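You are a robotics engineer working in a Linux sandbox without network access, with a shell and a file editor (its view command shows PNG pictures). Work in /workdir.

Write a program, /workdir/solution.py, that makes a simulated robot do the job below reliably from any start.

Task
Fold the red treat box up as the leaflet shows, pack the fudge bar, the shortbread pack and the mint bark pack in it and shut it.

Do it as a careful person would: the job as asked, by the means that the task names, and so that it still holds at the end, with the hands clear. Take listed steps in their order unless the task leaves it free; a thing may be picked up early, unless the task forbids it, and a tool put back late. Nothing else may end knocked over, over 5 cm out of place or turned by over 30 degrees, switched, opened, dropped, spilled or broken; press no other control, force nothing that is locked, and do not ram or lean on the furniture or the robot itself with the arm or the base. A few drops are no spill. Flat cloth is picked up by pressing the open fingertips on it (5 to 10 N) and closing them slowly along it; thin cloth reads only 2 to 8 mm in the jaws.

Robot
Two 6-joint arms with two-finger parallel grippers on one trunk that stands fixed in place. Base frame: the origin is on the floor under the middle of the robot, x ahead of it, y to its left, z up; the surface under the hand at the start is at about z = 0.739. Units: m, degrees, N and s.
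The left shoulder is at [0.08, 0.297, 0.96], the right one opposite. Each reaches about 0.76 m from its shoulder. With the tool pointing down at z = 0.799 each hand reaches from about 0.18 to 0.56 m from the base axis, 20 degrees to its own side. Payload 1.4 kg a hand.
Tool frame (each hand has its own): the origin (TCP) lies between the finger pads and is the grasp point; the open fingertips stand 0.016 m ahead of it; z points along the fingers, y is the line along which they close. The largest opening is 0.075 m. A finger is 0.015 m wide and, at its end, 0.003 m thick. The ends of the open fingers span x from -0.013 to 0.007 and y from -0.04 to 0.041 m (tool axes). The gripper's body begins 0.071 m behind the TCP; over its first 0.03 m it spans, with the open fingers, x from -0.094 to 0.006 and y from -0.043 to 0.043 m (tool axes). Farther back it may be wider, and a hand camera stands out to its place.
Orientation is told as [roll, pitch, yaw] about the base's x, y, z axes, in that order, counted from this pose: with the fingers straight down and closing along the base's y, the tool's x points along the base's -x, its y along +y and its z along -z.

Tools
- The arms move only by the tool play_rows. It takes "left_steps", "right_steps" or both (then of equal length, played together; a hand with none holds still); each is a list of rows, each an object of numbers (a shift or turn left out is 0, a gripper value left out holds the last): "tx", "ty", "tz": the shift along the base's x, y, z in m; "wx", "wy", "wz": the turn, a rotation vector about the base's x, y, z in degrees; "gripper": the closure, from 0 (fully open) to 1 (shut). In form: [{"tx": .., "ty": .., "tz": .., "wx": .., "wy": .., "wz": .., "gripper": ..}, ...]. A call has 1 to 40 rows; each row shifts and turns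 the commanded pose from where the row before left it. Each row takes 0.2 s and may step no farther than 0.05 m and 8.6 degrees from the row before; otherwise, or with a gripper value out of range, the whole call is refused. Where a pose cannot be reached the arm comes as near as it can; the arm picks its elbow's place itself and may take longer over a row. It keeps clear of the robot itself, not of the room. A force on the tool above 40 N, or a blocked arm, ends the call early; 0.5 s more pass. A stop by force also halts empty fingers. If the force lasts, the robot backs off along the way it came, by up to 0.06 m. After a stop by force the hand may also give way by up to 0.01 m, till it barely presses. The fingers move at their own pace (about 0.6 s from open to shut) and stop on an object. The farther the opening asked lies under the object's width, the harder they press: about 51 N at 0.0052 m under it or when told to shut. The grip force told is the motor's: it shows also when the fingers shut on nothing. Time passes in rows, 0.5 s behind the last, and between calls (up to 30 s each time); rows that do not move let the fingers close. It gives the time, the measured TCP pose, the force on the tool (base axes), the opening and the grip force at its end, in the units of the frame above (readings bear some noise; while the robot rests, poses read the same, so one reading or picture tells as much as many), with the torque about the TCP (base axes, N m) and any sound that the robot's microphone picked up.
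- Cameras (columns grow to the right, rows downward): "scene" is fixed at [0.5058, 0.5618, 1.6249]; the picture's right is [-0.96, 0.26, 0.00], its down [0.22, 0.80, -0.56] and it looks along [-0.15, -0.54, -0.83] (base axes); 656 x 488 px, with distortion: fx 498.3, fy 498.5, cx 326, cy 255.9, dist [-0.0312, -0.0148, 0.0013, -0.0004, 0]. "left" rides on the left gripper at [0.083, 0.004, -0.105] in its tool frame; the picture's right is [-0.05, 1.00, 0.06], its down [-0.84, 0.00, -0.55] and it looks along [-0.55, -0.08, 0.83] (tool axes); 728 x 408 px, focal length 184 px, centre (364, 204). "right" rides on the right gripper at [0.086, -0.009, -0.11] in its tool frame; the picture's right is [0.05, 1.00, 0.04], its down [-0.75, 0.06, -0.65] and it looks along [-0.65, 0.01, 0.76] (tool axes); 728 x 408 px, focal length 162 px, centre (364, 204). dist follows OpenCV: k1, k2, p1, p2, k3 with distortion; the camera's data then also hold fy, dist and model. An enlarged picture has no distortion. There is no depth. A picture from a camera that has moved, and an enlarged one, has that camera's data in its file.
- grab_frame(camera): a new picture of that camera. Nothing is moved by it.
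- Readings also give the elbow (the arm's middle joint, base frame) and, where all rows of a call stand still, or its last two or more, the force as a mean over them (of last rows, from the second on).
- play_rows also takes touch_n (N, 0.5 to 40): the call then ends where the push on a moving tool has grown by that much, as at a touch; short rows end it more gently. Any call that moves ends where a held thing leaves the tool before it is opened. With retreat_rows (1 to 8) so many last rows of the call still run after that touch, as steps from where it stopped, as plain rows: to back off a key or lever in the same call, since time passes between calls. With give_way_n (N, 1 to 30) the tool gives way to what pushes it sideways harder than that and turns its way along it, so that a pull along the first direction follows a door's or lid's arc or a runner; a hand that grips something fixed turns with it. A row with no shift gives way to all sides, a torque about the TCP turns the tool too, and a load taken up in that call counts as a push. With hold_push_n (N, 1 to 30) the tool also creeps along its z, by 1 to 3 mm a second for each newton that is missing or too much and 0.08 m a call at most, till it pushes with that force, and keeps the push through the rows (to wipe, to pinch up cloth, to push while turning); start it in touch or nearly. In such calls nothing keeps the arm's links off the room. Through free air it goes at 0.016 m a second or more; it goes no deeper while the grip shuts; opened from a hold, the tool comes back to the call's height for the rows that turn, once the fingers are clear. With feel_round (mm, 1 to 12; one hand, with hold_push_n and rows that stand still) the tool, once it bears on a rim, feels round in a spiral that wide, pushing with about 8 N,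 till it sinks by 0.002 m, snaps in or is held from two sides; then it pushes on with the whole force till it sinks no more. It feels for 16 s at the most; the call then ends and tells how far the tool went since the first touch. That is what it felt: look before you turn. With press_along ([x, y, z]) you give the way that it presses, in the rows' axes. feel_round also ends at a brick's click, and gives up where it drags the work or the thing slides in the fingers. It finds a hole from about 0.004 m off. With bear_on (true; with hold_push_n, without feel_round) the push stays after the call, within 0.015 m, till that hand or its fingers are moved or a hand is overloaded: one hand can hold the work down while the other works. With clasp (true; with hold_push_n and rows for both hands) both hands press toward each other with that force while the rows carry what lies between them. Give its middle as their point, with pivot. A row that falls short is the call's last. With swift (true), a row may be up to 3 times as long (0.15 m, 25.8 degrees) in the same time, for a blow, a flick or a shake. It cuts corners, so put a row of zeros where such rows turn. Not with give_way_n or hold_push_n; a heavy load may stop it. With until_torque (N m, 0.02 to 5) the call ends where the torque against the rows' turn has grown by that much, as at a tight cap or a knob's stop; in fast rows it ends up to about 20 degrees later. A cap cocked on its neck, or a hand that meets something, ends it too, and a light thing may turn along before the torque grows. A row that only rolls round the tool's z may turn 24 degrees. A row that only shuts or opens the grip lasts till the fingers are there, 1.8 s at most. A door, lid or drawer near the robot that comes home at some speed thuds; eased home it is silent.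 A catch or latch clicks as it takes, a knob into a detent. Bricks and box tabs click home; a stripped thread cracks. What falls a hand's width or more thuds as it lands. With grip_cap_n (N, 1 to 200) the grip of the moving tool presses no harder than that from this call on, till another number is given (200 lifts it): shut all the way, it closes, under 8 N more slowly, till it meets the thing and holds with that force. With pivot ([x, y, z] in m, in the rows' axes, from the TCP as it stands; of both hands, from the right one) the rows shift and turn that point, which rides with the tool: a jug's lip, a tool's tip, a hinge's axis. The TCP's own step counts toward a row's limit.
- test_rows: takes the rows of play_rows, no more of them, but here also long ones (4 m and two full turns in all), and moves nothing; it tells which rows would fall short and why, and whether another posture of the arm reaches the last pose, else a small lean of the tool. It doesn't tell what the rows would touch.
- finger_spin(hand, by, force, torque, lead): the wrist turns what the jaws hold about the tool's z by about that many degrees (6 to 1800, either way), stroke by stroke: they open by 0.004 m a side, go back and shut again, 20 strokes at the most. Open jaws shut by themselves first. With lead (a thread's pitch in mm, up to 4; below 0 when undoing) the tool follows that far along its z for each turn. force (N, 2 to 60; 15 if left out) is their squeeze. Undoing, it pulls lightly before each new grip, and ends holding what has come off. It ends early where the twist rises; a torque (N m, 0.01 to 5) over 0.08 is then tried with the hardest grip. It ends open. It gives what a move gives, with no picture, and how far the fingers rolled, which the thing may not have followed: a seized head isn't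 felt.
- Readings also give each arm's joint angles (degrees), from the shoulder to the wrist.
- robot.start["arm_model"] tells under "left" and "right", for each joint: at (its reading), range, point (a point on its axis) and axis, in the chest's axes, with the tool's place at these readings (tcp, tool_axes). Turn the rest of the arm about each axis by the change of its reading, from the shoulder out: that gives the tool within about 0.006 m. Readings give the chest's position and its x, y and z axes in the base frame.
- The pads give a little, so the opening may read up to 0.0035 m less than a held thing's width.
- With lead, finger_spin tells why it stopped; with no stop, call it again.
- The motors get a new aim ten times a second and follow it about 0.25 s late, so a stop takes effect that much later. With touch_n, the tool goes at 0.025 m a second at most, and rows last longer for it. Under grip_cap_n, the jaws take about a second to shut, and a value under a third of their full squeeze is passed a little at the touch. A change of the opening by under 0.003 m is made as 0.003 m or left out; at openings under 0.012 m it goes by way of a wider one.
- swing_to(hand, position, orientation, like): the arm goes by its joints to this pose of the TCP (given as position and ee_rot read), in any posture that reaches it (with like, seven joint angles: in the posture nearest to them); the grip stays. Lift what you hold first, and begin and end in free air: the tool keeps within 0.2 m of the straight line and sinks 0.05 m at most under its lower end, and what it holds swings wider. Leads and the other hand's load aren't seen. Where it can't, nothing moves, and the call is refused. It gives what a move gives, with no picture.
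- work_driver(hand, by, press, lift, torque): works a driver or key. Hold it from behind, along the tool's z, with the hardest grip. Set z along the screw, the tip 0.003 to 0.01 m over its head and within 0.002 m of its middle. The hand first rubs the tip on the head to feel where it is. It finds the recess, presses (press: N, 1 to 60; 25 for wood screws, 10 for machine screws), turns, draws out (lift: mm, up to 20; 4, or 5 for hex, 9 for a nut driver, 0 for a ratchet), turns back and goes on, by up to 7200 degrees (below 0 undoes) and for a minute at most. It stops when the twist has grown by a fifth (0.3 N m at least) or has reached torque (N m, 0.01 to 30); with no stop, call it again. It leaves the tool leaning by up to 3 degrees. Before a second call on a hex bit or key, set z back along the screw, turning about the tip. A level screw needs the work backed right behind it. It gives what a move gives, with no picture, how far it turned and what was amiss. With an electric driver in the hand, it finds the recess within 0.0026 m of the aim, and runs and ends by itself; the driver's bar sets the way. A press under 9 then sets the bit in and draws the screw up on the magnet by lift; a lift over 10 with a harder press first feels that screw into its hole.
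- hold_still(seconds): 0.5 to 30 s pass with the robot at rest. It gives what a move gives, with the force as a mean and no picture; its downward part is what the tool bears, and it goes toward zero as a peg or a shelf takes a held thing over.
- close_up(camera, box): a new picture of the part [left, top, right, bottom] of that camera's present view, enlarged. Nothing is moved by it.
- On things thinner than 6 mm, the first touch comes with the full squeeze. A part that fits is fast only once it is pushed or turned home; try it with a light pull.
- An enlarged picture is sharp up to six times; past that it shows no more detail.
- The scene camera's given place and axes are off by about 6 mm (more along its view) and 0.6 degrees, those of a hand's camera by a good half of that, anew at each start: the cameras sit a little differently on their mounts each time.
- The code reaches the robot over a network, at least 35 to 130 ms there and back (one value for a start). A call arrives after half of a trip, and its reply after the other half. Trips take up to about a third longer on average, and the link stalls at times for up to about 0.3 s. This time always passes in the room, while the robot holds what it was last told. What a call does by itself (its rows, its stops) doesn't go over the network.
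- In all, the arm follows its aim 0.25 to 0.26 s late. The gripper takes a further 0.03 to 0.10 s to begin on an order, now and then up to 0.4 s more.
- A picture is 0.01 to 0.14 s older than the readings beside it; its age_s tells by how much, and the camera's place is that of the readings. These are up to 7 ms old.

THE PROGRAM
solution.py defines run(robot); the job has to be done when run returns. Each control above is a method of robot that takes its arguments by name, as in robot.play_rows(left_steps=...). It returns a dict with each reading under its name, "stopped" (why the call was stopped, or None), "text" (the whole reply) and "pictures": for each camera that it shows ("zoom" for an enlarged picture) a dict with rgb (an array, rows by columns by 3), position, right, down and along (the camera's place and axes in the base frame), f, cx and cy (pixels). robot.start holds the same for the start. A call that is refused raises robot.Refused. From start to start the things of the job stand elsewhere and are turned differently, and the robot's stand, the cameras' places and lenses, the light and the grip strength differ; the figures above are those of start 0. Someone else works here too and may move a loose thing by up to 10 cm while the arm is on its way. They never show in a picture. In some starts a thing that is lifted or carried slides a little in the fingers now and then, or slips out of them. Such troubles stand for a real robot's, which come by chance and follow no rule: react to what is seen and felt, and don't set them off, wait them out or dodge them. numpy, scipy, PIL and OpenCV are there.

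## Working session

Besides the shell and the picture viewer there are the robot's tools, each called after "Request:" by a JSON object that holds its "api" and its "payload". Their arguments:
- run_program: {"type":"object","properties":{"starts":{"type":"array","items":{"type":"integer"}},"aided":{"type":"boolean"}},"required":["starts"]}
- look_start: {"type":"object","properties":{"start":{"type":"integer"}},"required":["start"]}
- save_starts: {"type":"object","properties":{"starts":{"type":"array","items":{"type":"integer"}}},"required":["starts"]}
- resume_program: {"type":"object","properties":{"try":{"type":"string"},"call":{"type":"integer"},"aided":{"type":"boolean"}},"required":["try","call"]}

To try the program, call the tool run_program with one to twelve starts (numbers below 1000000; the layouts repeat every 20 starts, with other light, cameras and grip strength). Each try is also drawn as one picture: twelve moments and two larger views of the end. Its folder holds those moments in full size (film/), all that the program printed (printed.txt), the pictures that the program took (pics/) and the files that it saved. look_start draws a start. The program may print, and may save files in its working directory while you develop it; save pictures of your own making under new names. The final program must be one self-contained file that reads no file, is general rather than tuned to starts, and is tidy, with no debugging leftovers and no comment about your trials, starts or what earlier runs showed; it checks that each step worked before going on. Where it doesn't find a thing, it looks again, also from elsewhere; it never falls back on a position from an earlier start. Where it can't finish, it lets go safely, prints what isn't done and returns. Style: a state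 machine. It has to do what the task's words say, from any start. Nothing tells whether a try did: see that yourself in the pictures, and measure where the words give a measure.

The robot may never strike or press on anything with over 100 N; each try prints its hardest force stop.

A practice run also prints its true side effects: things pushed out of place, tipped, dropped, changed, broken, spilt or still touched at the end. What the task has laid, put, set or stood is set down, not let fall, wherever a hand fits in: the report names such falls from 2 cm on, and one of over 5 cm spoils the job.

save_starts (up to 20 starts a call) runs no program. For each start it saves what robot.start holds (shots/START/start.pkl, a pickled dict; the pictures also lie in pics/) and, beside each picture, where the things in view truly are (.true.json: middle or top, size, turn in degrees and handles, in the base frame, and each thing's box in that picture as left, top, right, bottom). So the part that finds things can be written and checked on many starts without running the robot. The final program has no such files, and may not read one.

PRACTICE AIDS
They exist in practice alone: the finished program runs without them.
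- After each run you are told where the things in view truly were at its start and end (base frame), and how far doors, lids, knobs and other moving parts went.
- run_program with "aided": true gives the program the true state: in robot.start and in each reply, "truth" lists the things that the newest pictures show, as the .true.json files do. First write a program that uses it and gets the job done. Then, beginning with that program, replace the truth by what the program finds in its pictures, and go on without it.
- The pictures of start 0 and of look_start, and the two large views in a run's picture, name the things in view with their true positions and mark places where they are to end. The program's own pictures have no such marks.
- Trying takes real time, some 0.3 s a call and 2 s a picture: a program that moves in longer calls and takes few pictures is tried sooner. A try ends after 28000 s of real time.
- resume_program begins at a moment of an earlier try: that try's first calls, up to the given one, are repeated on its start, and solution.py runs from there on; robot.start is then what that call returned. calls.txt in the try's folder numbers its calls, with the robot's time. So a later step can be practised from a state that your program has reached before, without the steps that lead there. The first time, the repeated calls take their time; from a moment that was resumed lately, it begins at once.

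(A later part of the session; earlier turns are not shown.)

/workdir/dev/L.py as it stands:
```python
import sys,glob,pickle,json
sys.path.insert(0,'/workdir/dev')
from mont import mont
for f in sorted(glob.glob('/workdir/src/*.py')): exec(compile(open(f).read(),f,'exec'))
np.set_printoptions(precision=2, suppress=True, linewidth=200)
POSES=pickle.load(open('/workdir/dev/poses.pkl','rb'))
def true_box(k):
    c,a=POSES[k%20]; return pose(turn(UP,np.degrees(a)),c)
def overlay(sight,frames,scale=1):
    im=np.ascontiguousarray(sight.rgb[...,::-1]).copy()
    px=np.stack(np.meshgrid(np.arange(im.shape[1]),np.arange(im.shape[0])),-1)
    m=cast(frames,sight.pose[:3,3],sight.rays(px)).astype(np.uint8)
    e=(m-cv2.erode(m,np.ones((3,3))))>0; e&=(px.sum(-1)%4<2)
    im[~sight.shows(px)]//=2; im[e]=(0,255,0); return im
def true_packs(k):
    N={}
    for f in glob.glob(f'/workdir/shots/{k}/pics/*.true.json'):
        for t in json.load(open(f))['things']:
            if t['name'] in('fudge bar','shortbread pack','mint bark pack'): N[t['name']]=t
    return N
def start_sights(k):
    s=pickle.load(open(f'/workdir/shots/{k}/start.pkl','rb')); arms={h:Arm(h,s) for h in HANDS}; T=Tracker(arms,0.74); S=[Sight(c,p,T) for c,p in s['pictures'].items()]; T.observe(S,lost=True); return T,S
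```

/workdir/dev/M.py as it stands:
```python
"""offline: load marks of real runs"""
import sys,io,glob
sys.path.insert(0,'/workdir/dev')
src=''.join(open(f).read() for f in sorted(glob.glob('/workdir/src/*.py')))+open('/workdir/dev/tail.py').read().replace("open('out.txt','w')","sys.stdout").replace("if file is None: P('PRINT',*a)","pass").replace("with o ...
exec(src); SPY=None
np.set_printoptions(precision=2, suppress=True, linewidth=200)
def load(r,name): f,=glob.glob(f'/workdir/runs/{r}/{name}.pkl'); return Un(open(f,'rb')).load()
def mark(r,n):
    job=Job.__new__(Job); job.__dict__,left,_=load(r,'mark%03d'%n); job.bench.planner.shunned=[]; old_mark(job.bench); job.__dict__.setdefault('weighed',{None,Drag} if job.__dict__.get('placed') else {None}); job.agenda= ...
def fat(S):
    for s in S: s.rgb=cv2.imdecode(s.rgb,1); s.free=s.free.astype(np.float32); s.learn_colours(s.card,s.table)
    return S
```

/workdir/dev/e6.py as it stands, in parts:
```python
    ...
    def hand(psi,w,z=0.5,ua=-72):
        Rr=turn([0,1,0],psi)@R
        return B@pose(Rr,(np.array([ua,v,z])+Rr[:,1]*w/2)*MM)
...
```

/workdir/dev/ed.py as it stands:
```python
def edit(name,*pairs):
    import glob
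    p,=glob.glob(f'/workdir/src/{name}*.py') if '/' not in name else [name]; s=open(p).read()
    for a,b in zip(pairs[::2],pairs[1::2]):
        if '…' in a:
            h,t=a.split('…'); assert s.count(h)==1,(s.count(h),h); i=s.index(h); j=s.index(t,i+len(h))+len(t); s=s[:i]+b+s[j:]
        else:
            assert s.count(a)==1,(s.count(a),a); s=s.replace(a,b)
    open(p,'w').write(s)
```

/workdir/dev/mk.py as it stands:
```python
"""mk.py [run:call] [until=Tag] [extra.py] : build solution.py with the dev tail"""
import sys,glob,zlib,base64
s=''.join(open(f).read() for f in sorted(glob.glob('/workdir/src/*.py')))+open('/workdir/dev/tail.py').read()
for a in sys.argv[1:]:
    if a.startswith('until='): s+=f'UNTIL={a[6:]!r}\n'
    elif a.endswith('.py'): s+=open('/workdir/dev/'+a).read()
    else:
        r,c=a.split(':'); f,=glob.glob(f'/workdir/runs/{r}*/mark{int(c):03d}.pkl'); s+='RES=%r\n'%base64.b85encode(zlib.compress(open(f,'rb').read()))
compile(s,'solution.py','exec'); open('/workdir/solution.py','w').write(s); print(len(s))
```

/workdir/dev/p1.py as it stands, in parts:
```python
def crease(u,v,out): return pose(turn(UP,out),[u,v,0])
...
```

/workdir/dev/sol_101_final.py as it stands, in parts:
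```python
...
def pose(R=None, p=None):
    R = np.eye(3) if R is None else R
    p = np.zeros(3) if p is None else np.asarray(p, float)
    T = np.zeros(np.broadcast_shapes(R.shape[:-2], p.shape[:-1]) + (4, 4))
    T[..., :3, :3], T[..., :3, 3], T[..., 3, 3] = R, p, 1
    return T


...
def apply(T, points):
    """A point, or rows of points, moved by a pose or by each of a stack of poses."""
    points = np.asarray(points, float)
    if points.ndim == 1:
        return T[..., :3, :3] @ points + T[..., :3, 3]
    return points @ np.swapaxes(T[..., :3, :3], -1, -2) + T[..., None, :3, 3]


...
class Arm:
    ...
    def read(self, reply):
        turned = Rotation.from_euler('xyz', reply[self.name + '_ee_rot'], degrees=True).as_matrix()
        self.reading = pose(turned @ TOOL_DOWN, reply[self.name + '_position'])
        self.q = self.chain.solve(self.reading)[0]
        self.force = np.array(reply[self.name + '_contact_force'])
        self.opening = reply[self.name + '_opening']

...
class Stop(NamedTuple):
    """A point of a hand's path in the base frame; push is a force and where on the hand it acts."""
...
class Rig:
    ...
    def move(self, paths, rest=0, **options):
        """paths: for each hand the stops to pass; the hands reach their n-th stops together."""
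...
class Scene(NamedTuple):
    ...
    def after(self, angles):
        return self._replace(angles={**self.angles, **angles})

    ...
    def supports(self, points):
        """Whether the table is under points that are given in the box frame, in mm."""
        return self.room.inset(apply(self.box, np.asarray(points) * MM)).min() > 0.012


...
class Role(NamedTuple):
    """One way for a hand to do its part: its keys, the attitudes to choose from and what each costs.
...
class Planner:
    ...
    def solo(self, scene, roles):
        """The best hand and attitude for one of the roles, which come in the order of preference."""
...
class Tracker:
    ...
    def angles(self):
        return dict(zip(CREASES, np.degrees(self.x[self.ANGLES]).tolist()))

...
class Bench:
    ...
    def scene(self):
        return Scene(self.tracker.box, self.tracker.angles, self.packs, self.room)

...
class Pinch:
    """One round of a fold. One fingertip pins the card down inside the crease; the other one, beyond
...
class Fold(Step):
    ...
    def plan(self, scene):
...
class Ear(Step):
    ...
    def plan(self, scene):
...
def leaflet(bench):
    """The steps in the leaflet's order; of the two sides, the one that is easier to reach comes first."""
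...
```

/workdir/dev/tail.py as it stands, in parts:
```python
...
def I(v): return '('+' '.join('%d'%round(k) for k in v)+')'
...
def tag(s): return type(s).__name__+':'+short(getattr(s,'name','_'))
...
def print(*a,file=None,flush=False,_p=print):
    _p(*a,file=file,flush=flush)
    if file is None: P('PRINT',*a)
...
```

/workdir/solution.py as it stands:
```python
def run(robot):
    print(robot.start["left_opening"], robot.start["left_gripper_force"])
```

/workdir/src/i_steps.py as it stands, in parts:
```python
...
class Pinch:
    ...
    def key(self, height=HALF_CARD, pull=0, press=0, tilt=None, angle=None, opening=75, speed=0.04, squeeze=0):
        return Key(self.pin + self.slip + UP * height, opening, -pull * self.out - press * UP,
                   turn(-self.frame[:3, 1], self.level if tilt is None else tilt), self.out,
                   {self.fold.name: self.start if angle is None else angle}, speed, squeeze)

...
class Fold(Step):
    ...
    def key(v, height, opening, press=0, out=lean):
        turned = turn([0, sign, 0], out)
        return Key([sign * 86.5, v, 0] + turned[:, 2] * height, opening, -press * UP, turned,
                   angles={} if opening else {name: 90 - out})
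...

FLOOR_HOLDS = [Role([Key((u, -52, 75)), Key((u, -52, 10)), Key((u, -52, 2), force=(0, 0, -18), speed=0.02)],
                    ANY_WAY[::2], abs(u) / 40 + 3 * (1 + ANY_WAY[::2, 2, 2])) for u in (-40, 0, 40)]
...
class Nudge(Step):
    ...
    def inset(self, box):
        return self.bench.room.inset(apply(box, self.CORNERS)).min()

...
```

```bash
cd /workdir && python3 - <<'EOF'
import glob,re,json,collections
rows=[]
for f in sorted(glob.glob('runs/09[2-5]*/out.txt')+glob.glob('runs/102*/out.txt')):
    L=open(f).read().splitlines()
    for i,l in enumerate(L):
        m=re.match(r'ACT \d+ t\d+ (Pack|SetAside):(\w+)',l)
        if m:
            d=[x for x in L[i+1:i+5] if x.startswith('do')][:2]
            if len(d)==2 and not any(x.startswith('ACT') for x in L[i+1:i+4]):
                e=re.search(r'e\((\S+) (\S+) (\S+)\) F\((\S+) (\S+) (\S+)\)',d[0]); o=re.search(r'o(\d+)/(\d+)',d[1])
                rows.append((f[5:16],m[2],int(e[3]),int(e[6]),int(o[1]) if o else -1,int(o[2]) if o else -1))
print(len(rows)); print('Fz',sorted(collections.Counter(r[3] for r in rows).items())); print('ez',sorted(collections.Counter(r[2] for r in rows).items()))
for n in ('fb','sp','mbp'): print(n,sorted(collections.Counter(r[4] for r in rows if r[1]==n).items()))
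print('grip',sorted(collections.Counter(r[5] for r in rows).items()))
W=collections.defaultdict(set)
for f in glob.glob('shots/*/pics/*scene.true.json'):
    T=json.load(open(f)); T=T if isinstance(T,list) else T.get('things',T)
    for t in T:
        if t['name'] in('fudge bar','shortbread pack','mint bark pack'): W[t['name']].add((int(f.split('/')[1])%20,)+tuple(round(1000*x) for x in t['size']))
for k,v in W.items(): print(k,sorted(v))
EOF
cat dev/all.sh; head -30 dev/mock.py; cat dev/scan.py | head -30
```

```text
66
Fz [(-4, 4), (-3, 12), (-2, 9), (-1, 5), (0, 6), (1, 6), (2, 12), (3, 6), (4, 3), (10, 1), (11, 1), (17, 1)]
ez [(-3, 3), (-2, 10), (-1, 13), (0, 29), (1, 6), (2, 3), (3, 1), (7, 1)]
fb [(31, 1), (36, 3), (37, 10), (38, 4), (39, 1), (40, 1), (41, 2), (42, 3), (43, 1), (62, 1)]
sp [(36, 1), (37, 2), (38, 2), (39, 3), (40, 3), (41, 3)]
mbp [(-1, 2), (35, 1), (36, 6), (37, 2), (38, 8), (39, 4), (41, 2)]
grip [(-1, 2), (3, 2), (4, 14), (5, 4), (6, 11), (7, 15), (8, 12), (9, 6)]
fudge bar [(0, 98, 39, 20), (1, 95, 38, 20), (2, 99, 40, 20), (3, 108, 43, 21), (4, 101, 40, 20), (5, 97, 39, 22), (6, 105, 42, 20), (7, 100, 40, 21), (8, 96, 39, 21), (9, 99, 39, 19), (10, 101, 41, 21), (11, 107, 43, 21), (12, 94, 38, 21), (13, 97, 39, 19), (14, 100, 40, 20), (15, 106, 42, 21), (16, 96, 39, 19), (17, 95, 38, 20), (18, 97, 39, 22), (19, 103, 41, 20)]
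shortbread pack [(0, 100, 40, 20), (1, 102, 41, 19), (2, 96, 38, 19), (3, 106, 42, 19), (4, 100, 40, 19), (5, 94, 38, 21), (6, 96, 38, 21), (7, 104, 41, 20), (8, 99, 40, 21), (9, 93, 37, 20), (10, 94, 38, 19), (11, 94, 38, 19), (12, 105, 42, 19), (13, 96, 39, 19), (14, 103, 41, 20), (15, 98, 39, 21), (16, 100, 40, 19), (17, 101, 40, 19), (18, 101, 40, 21), (19, 94, 38, 21)]
mint bark pack [(0, 100, 40, 20), (1, 102, 41, 19), (2, 96, 38, 19), (3, 106, 42, 19), (4, 100, 40, 19), (5, 94, 38, 21), (6, 96, 38, 21), (7, 104, 41, 20), (8, 99, 40, 21), (9, 93, 37, 20), (10, 94, 38, 19), (11, 94, 38, 19), (12, 105, 42, 19), (13, 96, 39, 19), (14, 103, 41, 20), (15, 98, 39, 21), (16, 100, 40, 19), (17, 101, 40, 19), (18, 101, 40, 21), (19, 94, 38, 21)]
#!/bin/bash
# dev/all.sh starts... : mock in two processes
export OMP_NUM_THREADS=1 OPENBLAS_NUM_THREADS=1
echo "$@" | tr ' ' '\n' | xargs -P2 -n1 timeout 400 python3 /workdir/dev/mock.py 2>&1 | grep -v '^Not done' > /workdir/dev/all.txt
"""offline rehearsal: python3 dev/mock.py [-v] starts..."""
import sys,time,traceback; sys.path.insert(0,'/workdir/dev')
import L
from L import *
V='-v' in sys.argv
def I(v): return '('+' '.join('%d'%round(k) for k in v)+')'
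L.I=I; L.P=lambda *a: print(*a) if V else None
class Robot:
    class Refused(Exception): pass
    def __init__(s,k): s.start=pickle.load(open(f'/workdir/shots/{k}/start.pkl','rb'))
class W: pass
def send(self,rows,carrying=False,**o):
    W.rows+=len(rows); W.calls+=1+len(rows)//40
    for h,(T,op) in rows[-1].items():
        a=self.arms[h]; a.commanded=T; a.q=a.aim+a.push_torque(a.aim,a.push)*a.ERROR_MEAN[12:18]; a.reading=a.chain.forward(a.q)
        a.opening=op if op>0 else 0.041 if W.job.agenda and isinstance(W.job.agenda[0],Carry) and (o.get('grip_cap_n')==5 or h in W.job.bench.carried) else 0.003
    self.clicks+=1
Rig.send=send; Rig.anchor=lambda s,h:None
class F:
    def shows(s,c): return True
def look(self,hands,doubts=(),whole=False,**o): W.pics+=1+len(hands); return F(),[]
Bench.look=look
def spot(self,name,hand,near,reach=0.14):
    W.pics+=2
    if reach<0.1:
        r=W.job.parts[0].role; k=r.keys[6]; W.packs[name]=self.tracker.box@pose(k.turned@r.stroke,np.r_[k.at[:2],10]*MM)
    st=W.job.agenda[0]
    if isinstance(st,Hook) and st.tried:
        K=W.job.parts[0].role.keys; W.packs[name]=pose(None,self.tracker.box[:3,:3]@(K[4].at-K[3].at)*MM*0.9)@W.packs[name]
    self.packs[name]=W.packs[name]; return True
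"""merits of all steps over box places: scan.py 'x,..' 'y,..' 'yaw,..'"""
from mock import *
def fresh(k=1):
    W.rows=W.calls=W.pics=0; job=W.job=Job(Robot(k)); b=job.bench; b.room=Room(b.level,0.0); return b
if __name__=='__main__':
    b=fresh(); first=True
    for x,y,a in itertools.product(*[eval(s+',') for s in sys.argv[1:4]]):
        b.tracker.box=pose(turn(UP,a),[x*MM,y*MM,0.74]); sc=b.scene; o=[]; steps=[s for s in leaflet(b) if s.outcome]; tot=0
        if first: print(*[tag(s) for s in steps]); first=False
        for s in steps:
            b.planner.why=[]
            try: p=s.plan(sc); m=-sum(q.merit for q in p); o.append('%s%-2d'%(p[0].hand[0].upper(),m)); tot+=m
            except Trouble: o.append('---'); tot+=100
            sc=sc.after(s.outcome)
        print(x,'%3d'%y,a,*o,'=%d'%tot)
```

Request:
{"api": "resume_program", "payload": {"try": "102_start79", "call": 168, "aided": false}}

```text
start 79: the program ran to its end; ended at 322 s after 0 calls; force stops 0; side effects: none; picture: runs/103_start79/film.png
truly, at the start (base frame, m): red treat box middle [0.467, -0.215, 0.736], turned -15.0 degrees; fudge bar middle [0.341, 0.299, 0.745], turned -21.0 degrees; red treat box inside top [0.467, -0.213, 0.738], turned -15.0 degrees; shortbread pack middle [0.548, 0.251, 0.745], turned -60.0 degrees; mint bark pack middle [0.514, -0.472, 0.745], turned 100.0 degrees; red treat box left front ear middle [0.33, -0.301, 0.736], turned to -0.0 degrees (shut 90.0, open 0.0); red treat box front wall middle [0.437, -0.327, 0.736], turned to -0.0 degrees (shut 90.0, open 0.0); red treat box wall top middle [0.43, -0.354, 0.736], turned to -0.0 degrees (shut 90.0, open 0.0); red treat box left side middle [0.359, -0.187, 0.736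], turned to 0.0 degrees (shut 90.0, open 0.0); red treat box inner wall middle [0.423, -0.381, 0.736], turned to 0.0 degrees (shut 90.0, open 0.0); red treat box left lid wing middle [0.427, 0.034, 0.736], turned to 0.0 degrees (shut 90.0, open 0.0); red treat box left back ear middle [0.388, -0.075, 0.736], turned to 0.0 degrees (shut 90.0, open 0.0); red treat box right front ear middle [0.544, -0.357, 0.736], turned to -0.0 degrees (shut 90.0, open 0.0); red treat box right side middle [0.574, -0.243, 0.736], turned to 0.0 degrees (shut 90.0, open 0.0); red treat box lid middle [0.524, 0.005, 0.736], turned to 0.0 degrees (shut 90.0, open 0.0); red treat box back wall middle [0.496, -0.102, 0.736], turned to -0.0 degrees (shut 90.0, open 0.0)
truly, at the end (base frame, m): red treat box middle [0.463, -0.215, 0.736], turned -15.0 degrees; fudge bar middle [0.341, 0.299, 0.745], turned -21.0 degrees; red treat box inside top [0.463, -0.214, 0.738], turned -15.0 degrees; shortbread pack middle [0.548, 0.251, 0.745], turned -60.0 degrees; mint bark pack middle [0.514, -0.472, 0.745], turned 100.0 degrees; pan spray can middle [0.338, 0.445, 0.831], turned -124.0 degrees; red treat box left lid wing middle [0.425, 0.034, 0.736], turned to 0.0 degrees (shut 90.0, open 0.0); red treat box lid flap middle [0.55, 0.107, 0.736], turned to 0.0 degrees (shut 90.0, open 0.0); spray bottle middle [0.6, 0.427, 0.87], turned -90.0 degrees; red treat box lid middle [0.522, 0.004, 0.736], turned to -0.0 degrees (shut 90.0, open 0.0); red treat box left back ear middle [0.386, -0.074, 0.736], turned to 0.1 degrees (shut 90.0, open 0.0); red treat box right lid wing middle [0.621, -0.019, 0.736], turned to 0.0 degrees (shut 90.0, open 0.0); red treat box back wall middle [0.493, -0.103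, 0.736], turned to 0.0 degrees (shut 90.0, open 0.0)
truly, parts that move: red treat box left front ear turns from 90 (shut) to 0 (open) degrees: -0 at the start, -0 to 0.1 on the way, 0 at the end; red treat box front wall turns from 90 (shut) to 0 (open) degrees: -0 at the start, -0 to 0.2 on the way, 0.1 at the end; red treat box wall top turns from 90 (shut) to 0 (open) degrees: -0 at the start, -0 to -0 on the way, -0 at the end; red treat box left side turns from 90 (shut) to 0 (open) degrees: 0 at the start, 0 to 0 on the way, 0 at the end; red treat box inner wall turns from 90 (shut) to 0 (open) degrees: 0 at the start, 0 to 0 on the way, -0 at the end; red treat box left lid wing turns from 90 (shut) to 0 (open) degrees: 0 at the start, 0 to 0 on the way, 0 at the end; red treat box left back ear turns from 90 (shut) to 0 (open) degrees: 0 at the start, 0 to 0.1 on the way, 0.1 at the end; red treat box right front ear turns from 90 (shut) to 0 (open) degrees: -0 at the start, -28.3 to -0 on the way, -9.7 at the end
0.0618 4.0
```

Request:
{"api": "resume_program", "payload": {"try": "102_start79", "call": 170, "aided": false}}

```text
start 79: the program ran to its end; ended at 326 s after 0 calls; force stops 0; side effects: treat fudge broken; picture: runs/104_start79/film.png
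truly, at the start (base frame, m): red treat box middle [0.467, -0.215, 0.736], turned -15.0 degrees; fudge bar middle [0.341, 0.299, 0.745], turned -21.0 degrees; red treat box inside top [0.467, -0.213, 0.738], turned -15.0 degrees; shortbread pack middle [0.548, 0.251, 0.745], turned -60.0 degrees; mint bark pack middle [0.514, -0.472, 0.745], turned 100.0 degrees; red treat box left front ear middle [0.33, -0.301, 0.736], turned to -0.0 degrees (shut 90.0, open 0.0); red treat box front wall middle [0.437, -0.327, 0.736], turned to -0.0 degrees (shut 90.0, open 0.0); red treat box wall top middle [0.43, -0.354, 0.736], turned to -0.0 degrees (shut 90.0, open 0.0); red treat box left side middle [0.359, -0.187, 0.736], turned to 0.0 degrees (shut 90.0, open 0.0); red treat box inner wall middle [0.423, -0.381, 0.736], turned to 0.0 degrees (shut 90.0, open 0.0); red treat box left lid wing middle [0.427, 0.034, 0.736], turned to 0.0 degrees (shut 90.0, open 0.0); red treat box left back ear middle [0.388, -0.075, 0.736], turned to 0.0 degrees (shut 90.0, open 0.0); red treat box right front ear middle [0.544, -0.357, 0.736], turned to -0.0 degrees (shut 90.0, open 0.0); red treat box right side middle [0.574, -0.243, 0.736], turned to 0.0 degrees (shut 90.0, open 0.0); red treat box lid middle [0.524, 0.005, 0.736], turned to 0.0 degrees (shut 90.0, open 0.0); red treat box back wall middle [0.496, -0.102, 0.736], turned to -0.0 degrees (shut 90.0, open 0.0)
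truly, at the end (base frame, m): red treat box middle [0.463, -0.215, 0.736], turned -15.0 degrees; fudge bar middle [0.34, 0.296, 0.745], turned -22.0 degrees; red treat box inside top [0.463, -0.214, 0.738], turned -15.0 degrees; shortbread pack middle [0.548, 0.251, 0.745], turned -60.0 degrees; mint bark pack middle [0.514, -0.472, 0.745], turned 100.0 degrees; pan spray can middle [0.338, 0.445, 0.831], turned -124.0 degrees; red treat box left lid wing middle [0.425, 0.034, 0.736], turned to 0.0 degrees (shut 90.0, open 0.0); spray bottle middle [0.6, 0.427, 0.87], turned -90.0 degrees; red treat box lid flap middle [0.55, 0.107, 0.736], turned to 0.0 degrees (shut 90.0, open 0.0); red treat box lid middle [0.522, 0.004, 0.736], turned to -0.0 degrees (shut 90.0, open 0.0); red treat box left back ear middle [0.386, -0.074, 0.736], turned to 0.1 degrees (shut 90.0, open 0.0); red treat box right lid wing middle [0.621, -0.019, 0.736], turned to 0.0 degrees (shut 90.0, open 0.0); red treat box back wall middle [0.493, -0.103, 0.736], turned to 0.0 degrees (shut 90.0, open 0.0)
truly, parts that move: red treat box left front ear turns from 90 (shut) to 0 (open) degrees: -0 at the start, -0 to -0 on the way, -0 at the end; red treat box front wall turns from 90 (shut) to 0 (open) degrees: -0 at the start, -0 to -0 on the way, -0 at the end; red treat box wall top turns from 90 (shut) to 0 (open) degrees: -0 at the start, -0 to -0 on the way, -0 at the end; red treat box left side turns from 90 (shut) to 0 (open) degrees: 0 at the start, 0 to 0 on the way, 0 at the end; red treat box inner wall turns from 90 (shut) to 0 (open) degrees: 0 at the start, 0 to 0 on the way, 0 at the end; red treat box left lid wing turns from 90 (shut) to 0 (open) degrees: 0 at the start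, 0 to 0 on the way, 0 at the end; red treat box left back ear turns from 90 (shut) to 0 (open) degrees: 0 at the start, 0 to 0.1 on the way, 0.1 at the end; red treat box right front ear turns from 90 (shut) to 0 (open) degrees: -0 at the start, -0 to -0 on the way, -0 at the end
0.0696 0.1
```

```bash
cd /workdir && cp -r src dev/src_101 && cat > dev/t.py <<'EOF'
from ed import edit
edit('h', '''        """Ends a hand's push, opens its jaws and draws it back along its fingers."""
''', '''        """Ends a hand's push, opens its jaws and draws it back; a gentle grip stays gentle till they are open."""
''')
edit('h', """            self.rig.move({hand: [Stop(T, arm.jaws), Stop(T, opening)]}, grip_cap_n=200)
        with suppress(Trouble):
            self.rig.move({hand: [Stop(T @ pose(None, [0, 0, -0.06]), opening)]})
""", """            self.rig.move({hand: [Stop(T, arm.jaws), Stop(T, opening)]})
        arm.jaws = opening
        with suppress(Trouble):
            self.rig.move({hand: [Stop(T, opening)]}, grip_cap_n=200, rest=1)
        with suppress(Trouble):
            self.rig.move({hand: [Stop(T @ pose(None, [0, 0, -0.06]), opening)]})
""")
edit('i', """        bench.do(work, keys[1], settle=2)
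        bench.do(work, keys[2], grip_cap_n=5, rest=8)
""", """        bench.do(work, keys[1], settle=2)
        for _ in range(2):
            if arm.force[2] > self.TOUCH_N:
                keys[1:3] = [key._replace(at=key.at + 3 * UP) for key in keys[1:3]]
                bench.do(work, keys[1], rest=1)
        bench.do(work, keys[2], grip_cap_n=5, rest=8)
""")
edit('i', """    WIDTH = 41
    GRASPS = (0, 0),
""", """    WIDTH = 41
    TOUCH_N = 7
    GRASPS = (0, 0),
""")
edit('i', """        bench.do(work, keys[7]._replace(opening=arm.jaws / MM), grip_cap_n=200, rest=2)
        bench.do(work, keys[8]._replace(opening=arm.jaws / MM))
""", """        released, clear = (key._replace(opening=arm.jaws / MM) for key in keys[7:])
        bench.do(work, released)
        bench.do(work, released, grip_cap_n=200, rest=1)
        bench.do(work, clear)
""")
edit('i', """            if scene.supports([pinch.pin]):
""", """            footing = scene.room.inset(apply(scene.box, pinch.frame[:3, 3] * MM)) / MM
            if footing > 0 and scene.supports([pinch.pin]):
""")
edit('i', """                roles.append(Role(keys, attitudes, cost + abs(shift) / 50 + 1.5 * less, touches, 70, pinch))
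        return self.bench.planner.solo(scene, roles)
""", """                drawback = abs(shift) / 50 + 1.5 * less + max(20 - footing, 0) / 4
                roles.append(Role(keys, attitudes, cost + drawback, touches, 70, pinch))
        return self.bench.planner.solo(scene, sorted(roles, key=lambda role: role.cost.min()))
""")
edit('i', '''    """Folds a flap up from the table with one hand. Card springs back, so it takes some rounds."""
''', '''    """Folds a flap up from the table with one hand. Card springs back, so it takes some rounds.
    The table has to be under the crease where the hand bears on it, or the box would tip."""
''')
edit('i', """FLOOR_HOLDS = [Role([Key((u, -52, 75)), Key((u, -52, 10)), Key((u, -52, 2), force=(0, 0, -18), speed=0.02)],
                    ANY_WAY[::2], abs(u) / 40 + 3 * (1 + ANY_WAY[::2, 2, 2])) for u in (-40, 0, 40)]
""", '''def floor_holds(scene):
    """Roles that press the floor of the box on the table."""
    return [Role([Key((u, -52, 75)), Key((u, -52, 10)), Key((u, -52, 2), force=(0, 0, -18), speed=0.02)],
                 ANY_WAY[::2], abs(u) / 40 + 3 * (1 + ANY_WAY[::2, 2, 2]))
            for u in (-40, 0, 40) if scene.supports([(u, -52, 0)])]
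''')
EOF
dev/py dev/t.py; sed -i 's/FLOOR_HOLDS/floor_holds(scene)/' src/i_steps.py; diff -r dev/src_101 src | grep -c '^[<>]'; grep -n "self.force" src/c_arm.py
cat > dev/t2.py <<'EOF'
from M import *
import re
for f in sorted(glob.glob('/workdir/runs/09[2-5]*/out.txt')+glob.glob('/workdir/runs/102*/out.txt')):
    r=f.split('/')[-2]; o=[]
    for n,t in re.findall(r'MARK (\d+) (Fold\S+)',open(f).read()):
        try: job=mark(r,int(n))
        except Exception as e: continue
        sc=job.bench.scene
        st,=[s for s in leaflet(job.bench) if tag(s)==t]
        ft=[sc.room.inset(apply(sc.box,(st.crease@pose(None,[0,s,0]))[:3,3]*MM))/MM for s in st.shifts]
        if min(ft)<20: o.append(t[5:]+I(ft))
    if o: print(r,*o)
EOF
timeout 550 dev/py dev/t2.py
```

```text
40
82:        self.force = np.array(reply[self.name + '_contact_force'])
093_start48 side-(-11 -20 -2 -28 7) inner(30 49 11)
093_start49 wing+(-20 -23 -16) flap(18 39 -4)
093_start63 side+(23 18 29 13 34) wing+(-19 -24 -14) flap(-17 4 -38)
093_start68 side-(10 -7 26 -23 42) inner(2 20 -17)
094_start49 wing+(-22 -25 -18) wing+(-19 -22 -16) flap(14 35 -8)
095_start49 wing+(-12 -16 -9) flap(22 43 0)
095_start63 side+(30 25 35 19 41) wing+(-8 -13 -3)
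102_start108 side-(2 -15 19 -31 35)
102_start88 side-(2 -15 18 -31 34)
```

```bash
cd /workdir && cat > dev/t.py <<'EOF'
from ed import edit
edit('i', """            if footing > 0 and scene.supports([pinch.pin]):
""", """            if scene.supports([pinch.pin, Pinch(self, shift, 0, pinch.tilt).pin]):
""")
edit('i', '''    The table has to be under the crease where the hand bears on it, or the box would tip."""
''', '''    The hand works where the table is best under the crease, lest the box tip."""
''')
EOF
dev/py dev/t.py; cat > dev/t2.py <<'EOF'
from M import *
job=mark('102_start88',203); b=job.bench; st,=[s for s in leaflet(b) if tag(s)=='Fold:side-']
for a in (0,22,32,45,63,72,80,85):
    b.tracker.angles['side-']=a
    try:
        p,=st.plan(b.scene); print(a,p.hand,I(p.role.stroke.pin),p.role.stroke.tilt,round(p.merit,1))
    except Trouble as t: print(a,t)
EOF
timeout 550 dev/py dev/t2.py; python3 dev/mk.py
```

```text
0 left (-67 55 0) 35 -2.4
22 left (-67 55 0) 35 -2.4
32 left (-67 55 0) 35 -2.4
45 left (-67 55 0) 35 -2.4
63 left (-67 55 0) 35 -2.4
72 left (-67 55 0) 35 -2.4
80 left (-67 55 0) 35 -2.4
85 left (-67 55 0) 35 -2.4
137081
```

```bash
cd /workdir && cat > dev/t2.py <<'EOF'
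from M import *
job=mark('102_start88',203); b=job.bench; st,=[s for s in leaflet(b) if tag(s)=='Fold:side-']
for a in (0,22,32,45,63,72,80,85):
    try:
        p,=st.plan(b.scene.after({'side-':a})); print(a,p.hand,I(p.role.stroke.pin),p.role.stroke.tilt,round(p.merit,1))
    except Trouble as t: print(a,t)
EOF
timeout 550 dev/py dev/t2.py
```

```text
0 left (-66 55 0) 35 -2.4
22 left (-63 55 0) 35 -2.6
32 left (-60 55 0) 35 -3.0
45 left (-53 28 0) 35 -3.3
63 left (-41 28 0) 35 -5.3
72 left (-36 28 0) 35 -6.3
80 left (-36 28 0) 35 -6.3
85 left (-36 28 0) 35 -6.3
```

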